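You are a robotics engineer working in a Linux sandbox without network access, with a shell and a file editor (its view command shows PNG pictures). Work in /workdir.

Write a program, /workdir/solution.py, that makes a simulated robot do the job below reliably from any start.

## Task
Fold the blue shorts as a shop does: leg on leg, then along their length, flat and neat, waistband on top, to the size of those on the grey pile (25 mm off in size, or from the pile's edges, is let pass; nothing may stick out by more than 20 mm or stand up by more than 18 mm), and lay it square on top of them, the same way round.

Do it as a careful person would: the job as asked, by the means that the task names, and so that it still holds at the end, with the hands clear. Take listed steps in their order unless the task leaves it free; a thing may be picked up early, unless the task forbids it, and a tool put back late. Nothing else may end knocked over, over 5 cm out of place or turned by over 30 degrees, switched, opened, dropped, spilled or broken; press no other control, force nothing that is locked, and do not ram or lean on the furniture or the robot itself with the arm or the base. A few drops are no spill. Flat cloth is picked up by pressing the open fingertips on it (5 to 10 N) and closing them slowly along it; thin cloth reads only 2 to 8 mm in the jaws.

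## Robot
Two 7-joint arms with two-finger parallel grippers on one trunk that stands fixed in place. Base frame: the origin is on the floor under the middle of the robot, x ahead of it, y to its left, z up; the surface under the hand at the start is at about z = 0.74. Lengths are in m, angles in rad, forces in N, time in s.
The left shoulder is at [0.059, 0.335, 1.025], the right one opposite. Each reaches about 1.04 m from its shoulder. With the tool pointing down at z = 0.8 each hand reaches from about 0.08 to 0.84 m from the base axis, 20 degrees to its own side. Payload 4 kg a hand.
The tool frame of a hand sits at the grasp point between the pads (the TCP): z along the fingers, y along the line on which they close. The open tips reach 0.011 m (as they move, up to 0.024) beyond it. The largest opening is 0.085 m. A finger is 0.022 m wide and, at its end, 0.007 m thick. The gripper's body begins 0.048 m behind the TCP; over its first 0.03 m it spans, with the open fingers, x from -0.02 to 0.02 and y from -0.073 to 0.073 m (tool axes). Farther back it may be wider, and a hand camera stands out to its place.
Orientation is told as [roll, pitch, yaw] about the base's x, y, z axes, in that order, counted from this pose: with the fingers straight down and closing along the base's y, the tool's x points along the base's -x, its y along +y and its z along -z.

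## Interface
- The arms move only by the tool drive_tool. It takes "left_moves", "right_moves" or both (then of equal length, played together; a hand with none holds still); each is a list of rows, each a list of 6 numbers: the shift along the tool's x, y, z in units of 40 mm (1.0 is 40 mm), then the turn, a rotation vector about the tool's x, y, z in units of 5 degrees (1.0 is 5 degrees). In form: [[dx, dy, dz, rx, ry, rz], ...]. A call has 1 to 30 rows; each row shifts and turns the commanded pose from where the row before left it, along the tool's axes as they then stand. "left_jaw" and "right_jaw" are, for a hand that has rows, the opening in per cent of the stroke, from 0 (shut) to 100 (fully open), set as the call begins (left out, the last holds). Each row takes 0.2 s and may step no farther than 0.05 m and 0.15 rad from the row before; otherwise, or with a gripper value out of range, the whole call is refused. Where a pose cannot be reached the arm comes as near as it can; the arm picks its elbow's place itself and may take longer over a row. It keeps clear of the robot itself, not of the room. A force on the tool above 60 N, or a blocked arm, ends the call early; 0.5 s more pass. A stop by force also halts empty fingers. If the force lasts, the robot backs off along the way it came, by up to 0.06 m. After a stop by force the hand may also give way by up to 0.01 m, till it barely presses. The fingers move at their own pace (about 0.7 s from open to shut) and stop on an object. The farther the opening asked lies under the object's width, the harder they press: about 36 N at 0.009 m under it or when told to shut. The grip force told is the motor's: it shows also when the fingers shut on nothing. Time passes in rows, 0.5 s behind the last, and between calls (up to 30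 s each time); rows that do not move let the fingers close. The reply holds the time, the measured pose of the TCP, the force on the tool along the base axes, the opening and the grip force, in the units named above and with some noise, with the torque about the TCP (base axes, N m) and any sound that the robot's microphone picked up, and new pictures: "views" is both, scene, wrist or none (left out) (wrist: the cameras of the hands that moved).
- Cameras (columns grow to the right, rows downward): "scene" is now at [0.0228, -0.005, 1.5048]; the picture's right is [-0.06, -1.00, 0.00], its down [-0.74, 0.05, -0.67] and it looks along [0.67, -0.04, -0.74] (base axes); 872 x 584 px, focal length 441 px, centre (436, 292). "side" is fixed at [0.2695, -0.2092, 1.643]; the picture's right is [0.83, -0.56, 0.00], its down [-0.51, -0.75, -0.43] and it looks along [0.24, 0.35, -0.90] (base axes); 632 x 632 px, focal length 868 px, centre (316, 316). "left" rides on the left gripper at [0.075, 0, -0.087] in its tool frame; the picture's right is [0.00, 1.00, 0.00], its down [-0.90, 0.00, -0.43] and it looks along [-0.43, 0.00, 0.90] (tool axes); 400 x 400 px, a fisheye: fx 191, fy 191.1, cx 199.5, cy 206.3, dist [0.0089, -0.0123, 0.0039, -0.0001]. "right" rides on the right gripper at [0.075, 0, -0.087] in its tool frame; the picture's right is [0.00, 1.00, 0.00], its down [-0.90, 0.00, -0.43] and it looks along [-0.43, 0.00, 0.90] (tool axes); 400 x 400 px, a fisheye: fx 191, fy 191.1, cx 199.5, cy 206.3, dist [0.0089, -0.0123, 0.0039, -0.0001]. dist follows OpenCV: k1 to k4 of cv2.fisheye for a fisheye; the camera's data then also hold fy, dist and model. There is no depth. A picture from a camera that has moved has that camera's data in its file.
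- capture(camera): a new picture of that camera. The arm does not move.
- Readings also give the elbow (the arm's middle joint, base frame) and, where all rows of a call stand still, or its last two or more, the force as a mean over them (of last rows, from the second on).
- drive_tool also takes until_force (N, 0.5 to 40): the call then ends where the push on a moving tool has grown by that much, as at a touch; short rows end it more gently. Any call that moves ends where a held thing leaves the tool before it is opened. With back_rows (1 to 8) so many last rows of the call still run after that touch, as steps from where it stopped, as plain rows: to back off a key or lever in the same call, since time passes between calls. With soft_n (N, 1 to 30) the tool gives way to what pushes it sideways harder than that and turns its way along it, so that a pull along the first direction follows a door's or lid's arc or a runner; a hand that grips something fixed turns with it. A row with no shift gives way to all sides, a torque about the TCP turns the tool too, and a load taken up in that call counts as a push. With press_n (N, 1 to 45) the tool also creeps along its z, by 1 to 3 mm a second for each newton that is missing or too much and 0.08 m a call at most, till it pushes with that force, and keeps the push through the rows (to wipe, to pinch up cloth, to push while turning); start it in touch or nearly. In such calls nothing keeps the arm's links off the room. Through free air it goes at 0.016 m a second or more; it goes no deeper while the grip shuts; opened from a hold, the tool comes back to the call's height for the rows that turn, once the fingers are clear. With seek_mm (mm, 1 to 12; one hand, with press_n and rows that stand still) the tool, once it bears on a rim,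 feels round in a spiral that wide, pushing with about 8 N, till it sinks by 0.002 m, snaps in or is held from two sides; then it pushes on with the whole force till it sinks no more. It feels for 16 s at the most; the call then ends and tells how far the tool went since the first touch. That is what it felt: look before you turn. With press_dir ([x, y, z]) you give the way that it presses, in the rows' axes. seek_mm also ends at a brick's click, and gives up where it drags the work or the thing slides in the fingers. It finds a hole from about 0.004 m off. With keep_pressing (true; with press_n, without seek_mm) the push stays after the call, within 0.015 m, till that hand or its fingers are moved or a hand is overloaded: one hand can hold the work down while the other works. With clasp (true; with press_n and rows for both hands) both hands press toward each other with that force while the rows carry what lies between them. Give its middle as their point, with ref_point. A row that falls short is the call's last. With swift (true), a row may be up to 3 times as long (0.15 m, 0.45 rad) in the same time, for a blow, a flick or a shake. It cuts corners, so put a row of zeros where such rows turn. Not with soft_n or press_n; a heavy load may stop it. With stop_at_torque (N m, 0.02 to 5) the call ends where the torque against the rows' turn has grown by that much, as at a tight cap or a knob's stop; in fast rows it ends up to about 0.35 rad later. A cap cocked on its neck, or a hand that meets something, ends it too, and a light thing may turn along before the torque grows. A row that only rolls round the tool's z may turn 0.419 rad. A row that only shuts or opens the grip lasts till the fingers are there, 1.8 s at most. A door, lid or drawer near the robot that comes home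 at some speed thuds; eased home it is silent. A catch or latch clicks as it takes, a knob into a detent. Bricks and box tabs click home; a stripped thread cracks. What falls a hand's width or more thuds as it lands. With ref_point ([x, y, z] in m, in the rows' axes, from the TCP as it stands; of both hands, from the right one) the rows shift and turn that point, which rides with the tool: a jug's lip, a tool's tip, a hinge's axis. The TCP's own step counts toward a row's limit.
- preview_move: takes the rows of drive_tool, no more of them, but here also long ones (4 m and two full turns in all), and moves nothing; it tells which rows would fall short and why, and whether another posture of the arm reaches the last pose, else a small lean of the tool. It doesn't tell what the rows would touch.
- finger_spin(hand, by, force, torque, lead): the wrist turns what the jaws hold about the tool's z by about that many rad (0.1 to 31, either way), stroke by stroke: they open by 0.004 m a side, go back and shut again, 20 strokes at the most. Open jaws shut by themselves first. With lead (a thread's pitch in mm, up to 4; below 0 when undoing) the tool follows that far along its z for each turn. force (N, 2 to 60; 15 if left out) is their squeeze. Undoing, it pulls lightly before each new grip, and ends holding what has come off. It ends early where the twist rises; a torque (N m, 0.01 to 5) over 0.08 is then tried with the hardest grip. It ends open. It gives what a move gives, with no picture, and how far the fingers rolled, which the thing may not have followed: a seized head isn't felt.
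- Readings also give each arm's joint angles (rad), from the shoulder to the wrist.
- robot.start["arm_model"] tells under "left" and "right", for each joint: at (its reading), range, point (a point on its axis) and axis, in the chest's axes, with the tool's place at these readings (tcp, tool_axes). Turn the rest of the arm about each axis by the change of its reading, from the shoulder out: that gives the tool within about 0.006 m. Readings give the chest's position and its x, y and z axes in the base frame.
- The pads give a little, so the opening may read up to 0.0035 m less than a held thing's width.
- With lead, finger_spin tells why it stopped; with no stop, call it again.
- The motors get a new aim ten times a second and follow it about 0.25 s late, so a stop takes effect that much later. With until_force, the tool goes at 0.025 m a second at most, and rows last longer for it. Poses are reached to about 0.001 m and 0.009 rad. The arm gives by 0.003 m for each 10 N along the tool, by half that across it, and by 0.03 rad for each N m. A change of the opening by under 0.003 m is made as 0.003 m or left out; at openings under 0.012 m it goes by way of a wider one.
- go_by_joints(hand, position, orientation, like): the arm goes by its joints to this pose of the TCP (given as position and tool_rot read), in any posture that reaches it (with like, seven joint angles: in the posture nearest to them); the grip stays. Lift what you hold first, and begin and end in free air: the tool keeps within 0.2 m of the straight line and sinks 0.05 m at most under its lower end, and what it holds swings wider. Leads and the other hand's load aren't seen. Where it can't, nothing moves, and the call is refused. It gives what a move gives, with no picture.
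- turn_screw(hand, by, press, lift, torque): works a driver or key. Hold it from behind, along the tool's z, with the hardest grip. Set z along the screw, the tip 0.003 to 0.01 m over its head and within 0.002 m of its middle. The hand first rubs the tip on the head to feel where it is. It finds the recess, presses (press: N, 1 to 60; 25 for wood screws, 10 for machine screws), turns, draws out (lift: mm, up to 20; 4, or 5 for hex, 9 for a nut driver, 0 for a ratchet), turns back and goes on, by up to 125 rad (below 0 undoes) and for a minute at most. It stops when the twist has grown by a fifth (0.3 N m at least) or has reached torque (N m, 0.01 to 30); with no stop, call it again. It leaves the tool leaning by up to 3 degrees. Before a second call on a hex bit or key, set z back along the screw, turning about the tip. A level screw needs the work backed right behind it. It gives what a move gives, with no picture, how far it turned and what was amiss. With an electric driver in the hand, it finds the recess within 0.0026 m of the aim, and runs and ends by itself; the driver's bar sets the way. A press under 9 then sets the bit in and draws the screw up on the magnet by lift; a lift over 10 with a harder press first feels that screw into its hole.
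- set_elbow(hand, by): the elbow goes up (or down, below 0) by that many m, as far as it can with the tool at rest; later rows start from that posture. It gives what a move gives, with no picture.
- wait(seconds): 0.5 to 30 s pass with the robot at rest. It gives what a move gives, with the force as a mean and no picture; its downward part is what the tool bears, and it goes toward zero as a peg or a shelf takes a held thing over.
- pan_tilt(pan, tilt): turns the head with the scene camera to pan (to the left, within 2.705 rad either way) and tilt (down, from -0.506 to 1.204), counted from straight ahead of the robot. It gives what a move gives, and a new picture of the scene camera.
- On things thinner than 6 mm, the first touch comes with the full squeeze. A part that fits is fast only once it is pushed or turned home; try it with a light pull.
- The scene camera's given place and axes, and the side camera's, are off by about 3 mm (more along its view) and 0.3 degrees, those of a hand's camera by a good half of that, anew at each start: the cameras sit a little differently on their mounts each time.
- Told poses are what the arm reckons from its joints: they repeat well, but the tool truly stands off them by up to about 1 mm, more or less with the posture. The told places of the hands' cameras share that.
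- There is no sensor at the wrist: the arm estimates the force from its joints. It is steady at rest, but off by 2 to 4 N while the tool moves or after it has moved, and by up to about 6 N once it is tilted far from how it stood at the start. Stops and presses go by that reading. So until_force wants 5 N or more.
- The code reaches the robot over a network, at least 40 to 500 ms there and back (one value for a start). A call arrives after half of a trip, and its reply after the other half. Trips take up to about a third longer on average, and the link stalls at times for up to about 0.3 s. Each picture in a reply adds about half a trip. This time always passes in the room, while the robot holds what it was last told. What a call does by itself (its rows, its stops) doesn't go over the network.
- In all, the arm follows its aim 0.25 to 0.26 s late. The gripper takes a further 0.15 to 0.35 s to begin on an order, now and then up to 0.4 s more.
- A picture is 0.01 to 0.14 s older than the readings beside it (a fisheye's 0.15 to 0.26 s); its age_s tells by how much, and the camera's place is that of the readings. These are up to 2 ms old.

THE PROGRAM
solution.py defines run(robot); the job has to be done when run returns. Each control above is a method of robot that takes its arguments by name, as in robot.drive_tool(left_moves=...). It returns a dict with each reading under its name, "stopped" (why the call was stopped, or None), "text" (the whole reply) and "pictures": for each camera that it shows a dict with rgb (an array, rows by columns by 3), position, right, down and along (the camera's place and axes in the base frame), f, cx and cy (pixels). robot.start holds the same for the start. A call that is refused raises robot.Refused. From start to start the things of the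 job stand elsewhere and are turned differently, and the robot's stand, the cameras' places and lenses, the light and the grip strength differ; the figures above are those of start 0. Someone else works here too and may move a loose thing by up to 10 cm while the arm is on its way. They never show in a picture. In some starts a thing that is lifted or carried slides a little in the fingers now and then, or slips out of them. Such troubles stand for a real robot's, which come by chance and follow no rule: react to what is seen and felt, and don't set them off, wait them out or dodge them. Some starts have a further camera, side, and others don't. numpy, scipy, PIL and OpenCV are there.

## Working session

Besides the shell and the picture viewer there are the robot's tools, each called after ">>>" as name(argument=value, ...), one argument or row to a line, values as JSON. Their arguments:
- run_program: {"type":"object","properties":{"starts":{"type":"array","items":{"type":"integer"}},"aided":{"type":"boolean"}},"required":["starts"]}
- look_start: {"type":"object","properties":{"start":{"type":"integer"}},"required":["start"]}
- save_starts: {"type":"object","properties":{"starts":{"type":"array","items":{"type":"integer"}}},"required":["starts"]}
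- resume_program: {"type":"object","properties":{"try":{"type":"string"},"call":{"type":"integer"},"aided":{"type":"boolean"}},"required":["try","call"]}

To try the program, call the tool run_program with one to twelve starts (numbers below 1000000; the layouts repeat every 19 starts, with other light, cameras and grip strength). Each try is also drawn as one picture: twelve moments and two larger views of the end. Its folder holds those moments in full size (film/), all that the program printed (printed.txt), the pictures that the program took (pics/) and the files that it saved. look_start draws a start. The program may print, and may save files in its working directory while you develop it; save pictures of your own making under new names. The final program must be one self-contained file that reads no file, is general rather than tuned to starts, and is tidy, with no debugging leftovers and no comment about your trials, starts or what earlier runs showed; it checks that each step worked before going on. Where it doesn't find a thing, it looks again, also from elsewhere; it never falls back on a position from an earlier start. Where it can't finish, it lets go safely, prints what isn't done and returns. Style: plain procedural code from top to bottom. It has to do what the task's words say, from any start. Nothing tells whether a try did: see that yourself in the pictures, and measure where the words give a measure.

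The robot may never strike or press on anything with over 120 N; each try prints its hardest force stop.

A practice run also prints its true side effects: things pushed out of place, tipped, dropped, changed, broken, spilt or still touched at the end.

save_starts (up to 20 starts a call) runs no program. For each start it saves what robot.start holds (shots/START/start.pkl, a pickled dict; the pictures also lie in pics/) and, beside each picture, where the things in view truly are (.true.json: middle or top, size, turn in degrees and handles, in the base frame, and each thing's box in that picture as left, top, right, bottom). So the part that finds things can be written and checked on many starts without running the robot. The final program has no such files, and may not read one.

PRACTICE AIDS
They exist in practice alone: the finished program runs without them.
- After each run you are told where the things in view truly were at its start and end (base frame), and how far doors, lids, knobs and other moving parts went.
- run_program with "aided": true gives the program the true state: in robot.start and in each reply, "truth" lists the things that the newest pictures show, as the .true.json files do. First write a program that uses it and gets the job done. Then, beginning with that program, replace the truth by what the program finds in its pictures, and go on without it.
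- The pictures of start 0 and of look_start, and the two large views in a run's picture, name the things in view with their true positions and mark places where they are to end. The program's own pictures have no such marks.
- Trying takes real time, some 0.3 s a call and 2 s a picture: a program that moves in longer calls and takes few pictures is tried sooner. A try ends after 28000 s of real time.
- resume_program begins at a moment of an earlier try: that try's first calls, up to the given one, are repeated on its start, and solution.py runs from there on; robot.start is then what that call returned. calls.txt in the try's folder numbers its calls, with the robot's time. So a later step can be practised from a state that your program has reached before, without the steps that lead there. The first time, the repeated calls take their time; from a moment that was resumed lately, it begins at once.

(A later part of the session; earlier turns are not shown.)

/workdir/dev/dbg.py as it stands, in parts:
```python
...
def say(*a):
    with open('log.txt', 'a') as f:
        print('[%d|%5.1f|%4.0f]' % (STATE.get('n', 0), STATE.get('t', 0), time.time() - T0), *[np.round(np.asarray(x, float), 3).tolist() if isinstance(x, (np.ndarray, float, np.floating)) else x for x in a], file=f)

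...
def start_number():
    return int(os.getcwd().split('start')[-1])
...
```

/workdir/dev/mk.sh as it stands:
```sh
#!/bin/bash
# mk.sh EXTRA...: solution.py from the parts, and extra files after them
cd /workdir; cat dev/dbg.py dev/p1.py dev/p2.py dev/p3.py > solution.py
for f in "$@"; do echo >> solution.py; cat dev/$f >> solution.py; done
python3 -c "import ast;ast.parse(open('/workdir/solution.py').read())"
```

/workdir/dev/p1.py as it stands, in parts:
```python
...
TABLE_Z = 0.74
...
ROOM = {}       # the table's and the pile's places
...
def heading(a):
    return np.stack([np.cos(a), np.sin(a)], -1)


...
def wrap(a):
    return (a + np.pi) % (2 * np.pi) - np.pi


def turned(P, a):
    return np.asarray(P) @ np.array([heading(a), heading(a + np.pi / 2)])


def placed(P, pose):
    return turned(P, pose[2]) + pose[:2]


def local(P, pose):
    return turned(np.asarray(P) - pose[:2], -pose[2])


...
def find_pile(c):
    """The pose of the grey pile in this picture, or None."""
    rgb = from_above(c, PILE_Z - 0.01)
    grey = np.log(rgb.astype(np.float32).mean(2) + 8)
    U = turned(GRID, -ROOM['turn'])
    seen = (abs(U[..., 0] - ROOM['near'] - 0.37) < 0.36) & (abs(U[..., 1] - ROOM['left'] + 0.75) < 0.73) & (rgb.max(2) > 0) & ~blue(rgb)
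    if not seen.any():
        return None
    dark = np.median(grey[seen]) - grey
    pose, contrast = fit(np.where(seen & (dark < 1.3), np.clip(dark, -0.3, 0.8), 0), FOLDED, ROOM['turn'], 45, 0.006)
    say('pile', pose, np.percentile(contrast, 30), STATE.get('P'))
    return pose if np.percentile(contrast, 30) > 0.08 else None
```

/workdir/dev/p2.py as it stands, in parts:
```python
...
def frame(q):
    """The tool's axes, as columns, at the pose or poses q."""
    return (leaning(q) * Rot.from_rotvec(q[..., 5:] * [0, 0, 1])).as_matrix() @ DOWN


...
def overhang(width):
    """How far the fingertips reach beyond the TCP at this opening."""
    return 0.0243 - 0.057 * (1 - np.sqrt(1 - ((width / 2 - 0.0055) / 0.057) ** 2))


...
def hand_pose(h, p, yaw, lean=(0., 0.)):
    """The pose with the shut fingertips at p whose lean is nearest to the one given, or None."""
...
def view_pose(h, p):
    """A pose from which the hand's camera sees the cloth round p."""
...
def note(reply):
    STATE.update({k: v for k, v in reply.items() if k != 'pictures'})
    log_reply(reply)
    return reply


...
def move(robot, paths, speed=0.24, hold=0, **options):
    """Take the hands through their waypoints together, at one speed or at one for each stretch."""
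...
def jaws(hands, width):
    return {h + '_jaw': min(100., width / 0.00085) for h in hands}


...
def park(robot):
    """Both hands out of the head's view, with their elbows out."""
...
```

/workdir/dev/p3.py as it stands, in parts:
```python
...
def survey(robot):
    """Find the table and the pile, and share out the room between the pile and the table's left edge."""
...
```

View /workdir/runs/025_start2/pics/000_scene.png

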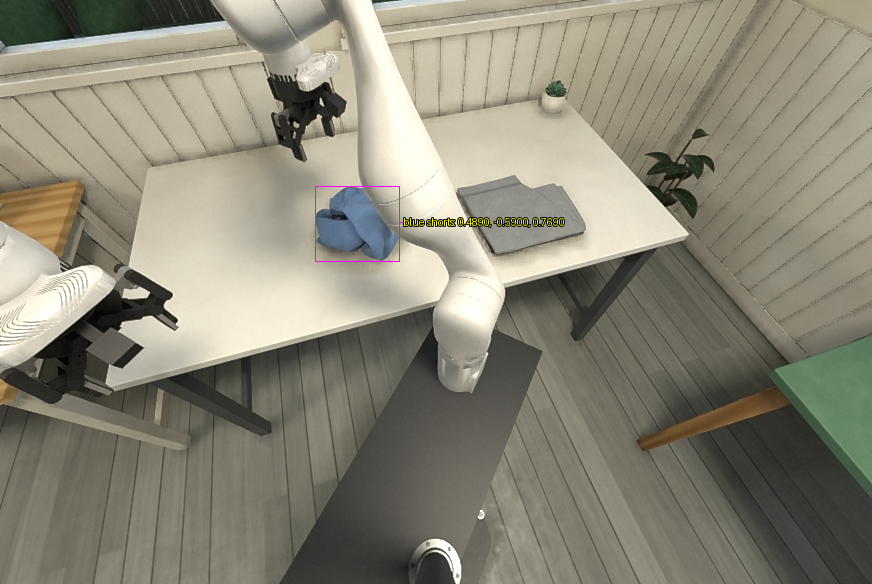

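```bash
cd /workdir/dev; cp p1.py old4_p1.py; cp p2.py old4_p2.py; cp p3.py old4_p3.py
cat > x5.py <<'EOF'

def on_arc(a, b, s):
    """The pose a share s of the way from a to b, turning evenly."""
    turn = wrap(b[2] - a[2])
    chord = turned(b[:2] - a[:2], (s - 1) * turn / 2) * s * np.sinc(s * turn / (2 * np.pi)) / np.sinc(turn / (2 * np.pi))
    return a + [*chord, s * turn]


def push_pile(robot, goal):
    """Slide the pile sideways to the pose `goal`, with the right hand's open fingers low against its edge."""
    pile = ROOM['pile']
    leftward = local(goal[:2], pile)[1] > 0
    spot, inward, lean = ((-0.012, -0.148), 1.475, 0.) if leftward else ((0.02, 0.155), -np.pi / 2, 0.45)

    def pushing(at, gap, z):
        q = hand_pose('right', [*(placed(spot, at) - (0.011 + gap) * heading(at[2] + inward)), TABLE_Z + z],
                      at[2] + inward - np.pi * leftward, lean * heading(at[2] + inward))
        if q is None:
            return None
        R = frame(q)
        q[:3] += (overhang(0.004) - overhang(0.085)) * R[:, 2] + [0, 0, 0.05 * abs(R[2, 1]) + 0.011 * abs(R[2, 0])]
        return q

    move(robot, {'right': [pushing(pile, 0.035, 0.13)]}, speed=0.45, hold=1, views='wrist', **jaws(['right'], 0.085))
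    way = [pushing(pile, 0.035, 0.03), pushing(pile, 0.03, 0.004)] + [pushing(on_arc(pile, goal, s), 0., 0.004) for s in np.linspace(0, 1, 7)]
    say('push', *[q for q in way[1::3]])
    move(robot, {'right': way}, speed=[0.2, 0.1] + [0.07] * 7, hold=1, views='wrist')
    move(robot, {'right': [pushing(goal, 0.035, 0.01), pushing(goal, 0.045, 0.13)]}, speed=[0.12, 0.24])
    ROOM['pile'] = goal


def run(robot):
    note(robot.start)
    survey(robot)
    def see():
        r = move(robot, {'right': [view_pose('right', ROOM['pile'][:2])]}, speed=0.45, hold=1, views='both')
        p = find_pile(r['pictures']['right'])
        for o in r.get('truth') or []:
            if 'grey' in o['name']: say('GREY', o['centre'], o['yaw'])
        if p is not None: ROOM['pile'] = p
    see()
    home = ROOM['pile'].copy()
    th = {16: .3, 11: .36, 12: .45, 10: .42, 3: .55}[start_number() % 19]
    goal = np.array([*placed(0.3 * (heading(th) - [1, 0]), home), home[2] + th])
    say('GOAL', home, goal)
    push_pile(robot, goal)
    see()
    push_pile(robot, home)
    see()
    park(robot)
EOF
sed -i 's/np.percentile(contrast, 30) > 0.08 else/np.percentile(contrast, 30) > 0.035 else/' p1.py
./mk.sh x5.py; python3 t_dry.py 3 10 11 12 16; grep -h push /tmp/fake/x_start3/log.txt
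```

```text
3 t=29 calls 14
    [5|  7.6|   1] GOAL [0.586, -0.747, -0.262] [0.584, -0.584, 0.288]
10 t=29 calls 14
    [5|  7.6|   1] GOAL [0.711, -0.601, -0.105] [0.698, -0.477, 0.315]
11 t=28 calls 14
    [5|  7.6|   1] GOAL [0.648, -0.611, -0.14] [0.644, -0.504, 0.22]
12 t=29 calls 14
    [5|  7.6|   1] GOAL [0.638, -0.619, -0.297] [0.648, -0.485, 0.153]
16 t=28 calls 14
    [5|  7.6|   1] GOAL [0.646, -0.542, -0.192] [0.65, -0.452, 0.108]
[6|  9.8|   1] push [0.521, -0.924, 0.763, 0.111, -0.142, -1.928] [0.569, -0.85, 0.759, 0.063, -0.064, -1.745] [0.608, -0.769, 0.756, 0.024, -0.019, -1.47]
[10| 21.6|   1] push [0.657, -0.558, 0.758, -0.116, -0.435, -1.833] [0.649, -0.587, 0.758, -0.116, -0.435, -1.833] [0.649, -0.587, 0.758, -0.116, -0.435, -1.833]
```

>>> run_program(
  starts=[3,10,11,12,16],
  aided=true,
)

```text
start 3: the program ran to its end; ended at 52 s after 14 calls; force stops 0; side effects: none; picture: runs/026_start3/film.png
truly, at the start (base frame, m): blue shorts middle [0.528, -0.225, 0.769], its own corners (two of the hem, then the upper outer ends) [[0.457, -0.162, 0.748], [0.444, -0.278, 0.741], [0.602, -0.248, 0.742], [0.502, -0.13, 0.745]], the middle of its top edge [0.608, -0.142, 0.742], 20% lying open
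truly, at the end (base frame, m): blue shorts middle [0.528, -0.225, 0.769], its own corners (two of the hem, then the upper outer ends) [[0.457, -0.162, 0.748], [0.444, -0.278, 0.741], [0.602, -0.248, 0.742], [0.502, -0.13, 0.745]], the middle of its top edge [0.608, -0.142, 0.742], 20% lying open; folded grey shorts middle [0.579, -0.748, 0.764], turned -103.0 degrees; folded grey shorts middle [0.583, -0.742, 0.748], turned -105.0 degrees

start 10: the program ran to its end; ended at 47 s after 14 calls; force stops 0; side effects: none; picture: runs/026_start10/film.png
truly, at the start (base frame, m): blue shorts middle [0.677, -0.214, 0.769], its own corners (two of the hem, then the upper outer ends) [[0.609, -0.148, 0.748], [0.591, -0.264, 0.741], [0.75, -0.239, 0.742], [0.655, -0.118, 0.745]], the middle of its top edge [0.76, -0.134, 0.742], 20% lying open
truly, at the end (base frame, m): blue shorts middle [0.766, -0.356, 0.765], its own corners (two of the hem, then the upper outer ends) [[0.727, -0.265, 0.748], [0.663, -0.378, 0.741], [0.825, -0.41, 0.741], [0.787, -0.256, 0.745]], the middle of its top edge [0.877, -0.316, 0.742], 21% lying open

start 11: the program ran to its end; ended at 46 s after 14 calls; force stops 0; side effects: none; picture: runs/026_start11/film.png
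truly, at the start (base frame, m): blue shorts middle [0.554, -0.176, 0.769], its own corners (two of the hem, then the upper outer ends) [[0.484, -0.112, 0.748], [0.47, -0.229, 0.741], [0.628, -0.199, 0.742], [0.529, -0.081, 0.745]], the middle of its top edge [0.634, -0.093, 0.742], 20% lying open
truly, at the end (base frame, m): blue shorts middle [0.554, -0.176, 0.769], its own corners (two of the hem, then the upper outer ends) [[0.484, -0.112, 0.748], [0.47, -0.229, 0.741], [0.628, -0.199, 0.742], [0.529, -0.081, 0.745]], the middle of its top edge [0.634, -0.093, 0.742], 20% lying open; folded grey shorts middle [0.651, -0.612, 0.764], turned -98.0 degrees; folded grey shorts middle [0.646, -0.608, 0.748], turned -98.0 degrees

start 12: the program crashed; ended at 42 s after 12 calls; force stops 0; side effects: none; picture: runs/026_start12/film.png
truly, at the start (base frame, m): blue shorts middle [0.649, -0.239, 0.769], its own corners (two of the hem, then the upper outer ends) [[0.574, -0.181, 0.748], [0.569, -0.298, 0.741], [0.724, -0.257, 0.742], [0.617, -0.146, 0.745]], the middle of its top edge [0.723, -0.151, 0.742], 20% lying open
truly, at the end (base frame, m): blue shorts middle [0.734, -0.396, 0.765], its own corners (two of the hem, then the upper outer ends) [[0.697, -0.301, 0.748], [0.629, -0.411, 0.741], [0.792, -0.455, 0.742], [0.764, -0.296, 0.746]], the middle of its top edge [0.849, -0.364, 0.742], 20% lying open; folded grey shorts middle [0.645, -0.636, 0.764], turned -102.0 degrees; folded grey shorts middle [0.642, -0.634, 0.748], turned -104.0 degrees
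Traceback (most recent call last):
  File "solution.py", line 1013, in run
    push_pile(robot, home)
    ~~~~~~~~~^^^^^^^^^^^^^
  File "solution.py", line 993, in push_pile
    move(robot, {'right': [pushing(goal, 0.035, 0.01), pushing(goal, 0.045, 0.13)]}, speed=[0.12, 0.24])
    ~~~~^^^^^^^^^^^^^^^^^^^^^^^^^^^^^^^^^^^^^^^^^^^^^^^^^^^^^^^^^^^^^^^^^^^^^^^^^^^^^^^^^^^^^^^^^^^^^^^^
  File "solution.py", line 410, in move
    raise Lost(reply['stopped'])
<run_path>.Lost: stopped in row 5 (right hand): the held thing left the tool; the commanded pose is now the measured one

start 16: the program ran to its end; ended at 45 s after 14 calls; force stops 0; side effects: none; picture: runs/026_start16/film.png
truly, at the start (base frame, m): blue shorts middle [0.608, -0.16, 0.769], its own corners (two of the hem, then the upper outer ends) [[0.578, -0.069, 0.748], [0.509, -0.164, 0.741], [0.661, -0.216, 0.742], [0.633, -0.064, 0.745]], the middle of its top edge [0.719, -0.127, 0.742], 20% lying open; folded grey shorts middle [0.646, -0.542, 0.764], turned -101.0 degrees; folded grey shorts middle [0.641, -0.544, 0.748], turned -104.0 degrees
truly, at the end (base frame, m): blue shorts middle [0.698, -0.272, 0.766], its own corners (two of the hem, then the upper outer ends) [[0.698, -0.175, 0.747], [0.582, -0.245, 0.741], [0.733, -0.343, 0.741], [0.754, -0.189, 0.745]], the middle of its top edge [0.816, -0.277, 0.742], 21% lying open; folded grey shorts middle [0.645, -0.539, 0.764], turned -101.0 degrees; folded grey shorts middle [0.639, -0.535, 0.748], turned -101.0 degrees
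```

```bash
cd /workdir; for s in 3 10 11 12 16; do echo == $s; grep -E "GREY|GOAL|pile|drive|!" runs/026_start$s/log.txt | cut -c1-230; done
```

```text
== 3
[4| 19.8|  24] pile [0.584, -0.73, -0.298] 0.125 [0.586, -0.747, -0.262]
[4| 19.8|  24] pile [0.586, -0.735, -0.286] 0.086 [0.586, -0.747, -0.262]
[4| 19.8|  24] SETUP {} {'turn': np.float64(0.0), 'near': np.float64(0.27259226240539003), 'left': np.float64(0.34920504625735743), 'pile': array([ 0.58630734, -0.73523228, -0.28574621]), 'edge': np.float64(-0.5475049091205819), '
[5| 22.4|  29]   drive 4 views=both swift=True  ('r', [0.527, -0.69, 1.07, -0.0, 0.0, -0.649], [0.5, 0.9, -1.2], 0.0853, [-0.9, -0.9, -0.3])
[5| 22.4|  29] pile [0.597, -0.75, -0.26] 0.287 [0.586, -0.747, -0.262]
[5| 22.4|  29] GREY [0.586, -0.747, 0.764] -105.0
[5| 22.4|  29] GREY [0.584, -0.747, 0.748] -107.0
[5| 22.4|  29] GOAL [0.597, -0.75, -0.26] [0.595, -0.587, 0.29]
[6| 26.0|  33]   drive 7 views=wrist right_j=100 swift=True  ('r', [0.53, -0.931, 0.893, 0.167, -0.212, -1.926], [0.7, 0.9, -1.8], 0.0853, [-1.1, -0.6, -1.2])
[7| 31.8|  45]   drive 24 views=wrist  ('r', [0.628, -0.743, 0.756, 0.024, -0.017, -1.376], [0.0, -4.4, 8.4], 0.0861, [-0.8, -0.6, -1.0])
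[8| 33.8|  49]   drive 5   ('r', [0.635, -0.786, 0.888, 0.142, -0.111, -1.376], [-0.7, 0.1, -1.7], 0.0853, [-0.8, -0.7, -0.9])
[9| 35.9|  54]   drive 6 views=both swift=True  ('r', [0.527, -0.555, 1.07, -0.0, 0.0, -0.44], [1.8, 1.7, 0.2], 0.0853, [-0.9, -1.0, -0.4])
[9| 35.9|  54] pile [0.61, -0.584, 0.075] 0.126 [0.599, -0.579, 0.157]
[9| 35.9|  54] GREY [0.599, -0.579, 0.764] -81.0
[9| 35.9|  54] GREY [0.597, -0.598, 0.748] -86.0
[10| 39.7|  59]   drive 7 views=wrist right_j=100 swift=True  ('r', [0.615, -0.377, 0.884, 0.034, -0.449, -1.496], [1.2, 3.4, 0.6], 0.0853, [0.3, 0.3, -1.7])
[11| 44.9|  69]   drive 21 views=wrist  ('r', [0.66, -0.59, 0.758, -0.116, -0.435, -1.831], [-0.9, 5.8, 3.1], 0.0853, [-0.1, 0.3, -1.7])
[12| 46.7|  72]   drive 4   ('r', [0.672, -0.547, 0.884, -0.116, -0.435, -1.831], [0.6, 2.5, 0.7], 0.0853, [-0.0, 0.3, -1.7])
[13| 49.3|  77]   drive 7 views=both swift=True  ('r', [0.525, -0.694, 1.066, 0.04, -0.031, -0.657], [1.6, 0.7, -0.6], 0.0853, [-1.0, -0.8, -0.3])
[13| 49.3|  77] pile [0.593, -0.749, -0.239] 0.266 [0.579, -0.748, -0.227]
[13| 49.3|  77] GREY [0.579, -0.748, 0.764] -103.0
[13| 49.3|  77] GREY [0.583, -0.742, 0.748] -105.0
[14| 51.6|  79]   drive 3 swift=True  ('r', [0.38, -0.57, 1.08, 0.0, 0.0, 0.0], [1.5, 0.1, -0.3], 0.0853, [-1.4, -1.2, 0.3])
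== 10
[4| 19.4|  23] pile [0.713, -0.59, -0.114] 0.194 None
[4| 19.4|  23] pile [0.689, -0.59, -0.111] 0.145 None
[4| 19.4|  23] SETUP {} {'turn': np.float64(-0.008726646259971648), 'near': np.float64(0.4726412696558824), 'left': np.float64(0.4509727109535506), 'pile': array([ 0.68887172, -0.59007423, -0.11067473]), 'edge': np.float64(-0.4151
[5| 21.7|  28]   drive 4 views=both swift=True  ('r', [0.604, -0.556, 1.066, 0.046, -0.019, -0.385], [-1.8, -0.7, 3.9], 0.0852, [-0.7, -0.9, -0.3])
[5| 21.7|  28] pile [0.718, -0.602, -0.108] 0.325 [0.711, -0.601, -0.105]
[5| 21.7|  28] GREY [0.711, -0.601, 0.764] -96.0
[5| 21.7|  28] GREY [0.703, -0.606, 0.748] -98.0
[5| 21.7|  28] GOAL [0.718, -0.602, -0.108] [0.706, -0.477, 0.312]
[6| 24.4|  32]   drive 8 views=wrist right_j=100 swift=True  ('r', [0.679, -0.791, 0.895, 0.242, -0.178, -1.775], [-3.3, 1.5, 3.7], 0.0852, [-0.8, -0.6, -1.3])
[7| 29.1|  51]   drive 20 views=wrist  ('r', [0.741, -0.632, 0.762, 0.138, -0.06, -1.355], [-2.7, -3.5, 5.0], 0.0852, [-0.6, -0.6, -1.1])
[8| 31.0|  57]   drive 5   ('r', [0.749, -0.675, 0.894, 0.269, -0.133, -1.355], [-4.3, -0.3, 4.5], 0.0852, [-0.6, -0.7, -1.1])
[9| 33.1|  62]   drive 7 views=both swift=True  ('r', [0.633, -0.461, 1.07, -0.0, 0.0, -0.217], [-3.2, 1.7, 4.2], 0.0852, [-0.5, -0.9, -0.3])
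[9| 33.1|  62] pile [0.712, -0.468, 0.222] 0.161 [0.706, -0.468, 0.262]
[9| 33.1|  62] GREY [0.706, -0.468, 0.764] -75.0
[9| 33.1|  62] GREY [0.703, -0.475, 0.748] -78.0
[10| 35.8|  65]   drive 7 views=wrist right_j=100 swift=True  ('r', [0.687, -0.263, 0.884, 0.099, -0.439, -1.349], [-2.7, 0.5, 2.9], 0.0852, [0.5, 0.4, -1.6])
[11| 40.3| 115]   drive 19 views=wrist  ('r', [0.756, -0.434, 0.761, 0.011, -0.456, -1.679], [-2.6, 5.3, 8.5], 0.0869, [0.2, 0.4, -1.7])
[12| 42.0| 130]   drive 5   ('r', [0.76, -0.39, 0.891, 0.101, -0.46, -1.679], [-2.1, -1.2, 1.4], 0.0852, [0.3, 0.5, -1.7])
[13| 44.7| 136]   drive 8 views=both swift=True  ('r', [0.634, -0.568, 1.066, 0.046, -0.019, -0.385], [-1.5, 1.3, 2.2], 0.0852, [-0.5, -0.5, -0.1])
[13| 44.7| 137] pile [0.735, -0.617, 0.053] 0.222 [0.728, -0.621, 0.052]
[13| 44.7| 137] GREY [0.728, -0.621, 0.764] -87.0
[13| 44.7| 137] GREY [0.722, -0.628, 0.748] -91.0
[14| 46.7| 138]   drive 3 swift=True  ('r', [0.38, -0.57, 1.08, 0.0, 0.0, 0.0], [-4.4, -0.8, 4.7], 0.0852, [-1.1, -0.7, 0.5])
== 11
[4| 17.4|  22] pile [0.648, -0.596, -0.156] 0.209 [0.648, -0.611, -0.14]
[4| 17.4|  22] pile [0.65, -0.604, -0.139] 0.155 [0.648, -0.611, -0.14]
[4| 17.4|  22] SETUP {} {'turn': np.float64(0.0), 'near': np.float64(0.376325527350723), 'left': np.float64(0.4468845191276348), 'pile': array([ 0.64954525, -0.60416468, -0.13893773]), 'edge': np.float64(-0.4309716373447061), 'wai
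[5| 19.7|  27]   drive 4 views=both swift=True  ('r', [0.581, -0.573, 1.07, -0.0, 0.0, -0.428], [-0.1, 0.7, 2.9], 0.0852, [-0.7, -0.9, -0.3])
[5| 19.7|  27] pile [0.66, -0.612, -0.146] 0.319 [0.648, -0.611, -0.14]
[5| 19.7|  27] GREY [0.648, -0.611, 0.764] -98.0
[5| 19.7|  27] GREY [0.642, -0.614, 0.748] -101.0
[5| 19.7|  27] GOAL [0.66, -0.612, -0.146] [0.656, -0.505, 0.214]
[6| 22.8|  32]   drive 7 views=wrist right_j=100 swift=True  ('r', [0.614, -0.801, 0.888, 0.115, -0.096, -1.813], [-1.6, 1.1, 1.1], 0.0852, [-0.8, -0.6, -1.3])
[7| 26.9|  39]   drive 17 views=wrist  ('r', [0.677, -0.663, 0.756, 0.026, -0.014, -1.453], [0.0, -2.1, 3.9], 0.0861, [-0.7, -0.6, -1.2])
[8| 28.6|  42]   drive 5   ('r', [0.681, -0.707, 0.887, 0.129, -0.077, -1.453], [1.0, 0.5, 2.8], 0.0852, [-0.7, -0.7, -1.1])
[9| 31.1|  47]   drive 6 views=both swift=True  ('r', [0.584, -0.484, 1.07, -0.0, 0.0, -0.277], [-0.1, -0.2, -0.2], 0.0852, [-0.7, -0.9, -0.3])
[9| 31.1|  47] pile [0.651, -0.497, 0.223] 0.308 [0.642, -0.498, 0.227]
[9| 31.1|  47] GREY [0.642, -0.498, 0.764] -77.0
[9| 31.1|  47] GREY [0.639, -0.503, 0.748] -79.0
[10| 33.7|  51]   drive 7 views=wrist right_j=100 swift=True  ('r', [0.625, -0.292, 0.884, 0.099, -0.439, -1.348], [-0.4, 0.0, -0.6], 0.0852, [0.5, 0.3, -1.7])
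[11| 38.4|  72]   drive 20 views=wrist  ('r', [0.704, -0.446, 0.758, -0.065, -0.445, -1.717], [-1.1, 3.5, 4.0], 0.0855, [0.2, 0.4, -1.8])
[12| 39.9|  75]   drive 4   ('r', [0.711, -0.402, 0.884, -0.065, -0.445, -1.717], [2.1, 0.2, 0.7], 0.0852, [0.2, 0.4, -1.7])
[13| 43.1|  80]   drive 8 views=both swift=True  ('r', [0.592, -0.581, 1.07, -0.0, 0.0, -0.432], [-1.1, 0.5, 1.7], 0.0852, [-0.6, -0.5, -0.1])
[13| 43.1|  80] pile [0.663, -0.61, -0.118] 0.322 [0.651, -0.612, -0.14]
[13| 43.1|  80] GREY [0.651, -0.612, 0.764] -98.0
[13| 43.1|  80] GREY [0.646, -0.608, 0.748] -98.0
[14| 45.7|  83]   drive 3 swift=True  ('r', [0.38, -0.57, 1.08, 0.0, 0.0, 0.0], [-1.1, 1.4, 0.2], 0.0852, [-1.1, -0.6, 0.5])
== 12
[4| 19.8|  26] pile [0.626, -0.617, -0.291] 0.165 [0.638, -0.619, -0.297]
[4| 19.8|  26] pile [0.629, -0.619, -0.289] 0.15 [0.638, -0.619, -0.297]
[4| 19.8|  26] SETUP {} {'turn': np.float64(0.0), 'near': np.float64(0.3765097016142257), 'left': np.float64(0.39496478069460184), 'pile': array([ 0.62948743, -0.61903354, -0.28947269]), 'edge': np.float64(-0.43098865890881266), '
[5| 21.9|  30]   drive 4 views=both swift=True  ('r', [0.562, -0.586, 1.07, -0.0, 0.0, -0.462], [-0.3, -0.8, 0.1], 0.0853, [-0.8, -0.9, -0.3])
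[5| 21.9|  30] pile [0.642, -0.618, -0.326] 0.266 [0.638, -0.619, -0.297]
[5| 21.9|  30] GREY [0.638, -0.619, 0.764] -107.0
[5| 21.9|  30] GREY [0.637, -0.618, 0.748] -110.0
[5| 21.9|  30] GOAL [0.642, -0.618, -0.326] [0.655, -0.484, 0.124]
[6| 24.2|  34]   drive 7 views=wrist right_j=100 swift=True  ('r', [0.564, -0.796, 0.882, 0.022, -0.02, -1.992], [-1.0, 1.2, 0.4], 0.0853, [-0.9, -0.6, -1.4])
[7| 28.6|  53]   drive 18 views=wrist  ('r', [0.662, -0.644, 0.755, 0.0, 0.0, -1.542], [0.0, -0.3, 1.7], 0.0853, [-0.7, -0.6, -1.3])
[8| 30.3|  62]   drive 5   ('r', [0.662, -0.688, 0.885, 0.078, -0.045, -1.542], [-1.6, -0.8, 1.0], 0.0853, [-0.7, -0.6, -1.2])
[9| 32.4|  66]   drive 7 views=both swift=True  ('r', [0.582, -0.466, 1.07, -0.0, 0.0, -0.246], [1.6, -0.3, 0.3], 0.0853, [-0.7, -1.0, -0.3])
[9| 32.4|  67] pile [0.655, -0.47, 0.121] 0.233 [0.653, -0.473, 0.157]
[9| 32.4|  67] GREY [0.653, -0.473, 0.764] -81.0
[9| 32.4|  67] GREY [0.648, -0.481, 0.748] -84.0
[10| 34.9|  70]   drive 8 views=wrist right_j=100 swift=True  ('r', [0.65, -0.263, 0.884, 0.054, -0.447, -1.449], [0.3, -0.8, -0.2], 0.0853, [0.6, 0.5, -1.7])
[11| 39.9| 133]   drive 22 views=wrist  ('r', [0.715, -0.462, 0.76, -0.115, -0.432, -1.896], [-0.9, 5.1, 6.0], 0.0867, [0.1, 0.5, -1.8])
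[12| 41.5| 148]   drive 5  stopped in row 5 (right hand): the held thing left the tool; the commanded pose is now the measured one ('r', [0.729, -0.421, 0.873, -0.029, -0.438, -1.894], [-1.2, -0.1, 0.4], 0.0853, [0.2, 0.5, -1.8])
== 16
[4| 19.2|  24] pile [0.627, -0.527, -0.19] 0.14 [0.646, -0.542, -0.192]
[4| 19.2|  24] pile [0.627, -0.529, -0.195] 0.141 [0.646, -0.542, -0.192]
[4| 19.2|  24] SETUP {} {'turn': np.float64(0.0), 'near': np.float64(0.31802987329025445), 'left': np.float64(0.4459466308634706), 'pile': array([ 0.62707561, -0.52887475, -0.19516734]), 'edge': np.float64(-0.34965572956006874), '
[5| 21.4|  29]   drive 4 views=both swift=True  ('r', [0.556, -0.505, 1.07, -0.0, 0.0, -0.329], [1.0, 0.4, 0.4], 0.0852, [-0.8, -1.0, -0.4])
[5| 21.4|  29] pile [0.659, -0.543, -0.202] 0.305 [0.646, -0.542, -0.192]
[5| 21.4|  29] GREY [0.646, -0.542, 0.764] -101.0
[5| 21.4|  29] GREY [0.641, -0.544, 0.748] -104.0
[5| 21.4|  29] GOAL [0.659, -0.543, -0.202] [0.664, -0.453, 0.098]
[6| 24.0|  32]   drive 7 views=wrist right_j=100 swift=True  ('r', [0.604, -0.729, 0.881, 0.0, 0.0, -1.868], [1.2, 1.0, 0.9], 0.0852, [-0.8, -0.5, -1.4])
[7| 27.7|  40]   drive 15 views=wrist  ('r', [0.667, -0.613, 0.755, 0.0, 0.0, -1.568], [2.2, -0.8, 0.9], 0.0852, [-0.6, -0.5, -1.4])
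[8| 29.4|  42]   drive 5   ('r', [0.666, -0.657, 0.884, 0.053, -0.028, -1.568], [1.0, 0.5, -0.5], 0.0852, [-0.7, -0.6, -1.3])
[9| 31.5|  47]   drive 7 views=both swift=True  ('r', [0.59, -0.439, 1.07, -0.0, 0.0, -0.193], [1.4, 0.3, 0.5], 0.0852, [-0.6, -1.0, -0.3])
[9| 31.5|  47] pile [0.657, -0.442, 0.125] 0.118 [0.646, -0.445, 0.14]
[9| 31.5|  47] GREY [0.646, -0.445, 0.764] -82.0
[9| 31.5|  47] GREY [0.641, -0.453, 0.748] -84.0
[10| 34.3|  51]   drive 8 views=wrist right_j=100 swift=True  ('r', [0.651, -0.235, 0.884, 0.056, -0.447, -1.446], [2.3, -0.8, 1.3], 0.0852, [0.6, 0.5, -1.7])
[11| 38.8|  97]   drive 19 views=wrist  ('r', [0.713, -0.38, 0.758, -0.09, -0.441, -1.772], [0.2, 3.6, 5.0], 0.0855, [0.3, 0.5, -1.8])
[12| 40.5| 112]   drive 5   ('r', [0.721, -0.335, 0.889, -0.0, -0.442, -1.772], [2.0, 0.7, 0.3], 0.0852, [0.4, 0.6, -1.8])
[13| 42.9| 120]   drive 8 views=both swift=True  ('r', [0.588, -0.518, 1.07, -0.0, 0.0, -0.333], [0.2, 1.6, 1.3], 0.0852, [-0.7, -0.9, -0.3])
[13| 42.9| 120] pile [0.658, -0.536, -0.174] 0.177 [0.645, -0.539, -0.192]
[13| 42.9| 120] GREY [0.645, -0.539, 0.764] -101.0
[13| 42.9| 120] GREY [0.639, -0.535, 0.748] -101.0
[14| 44.8| 122]   drive 3 swift=True  ('r', [0.38, -0.57, 1.08, 0.0, 0.0, 0.0], [0.4, 0.2, 0.3], 0.0852, [-1.4, -1.1, 0.3])
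```

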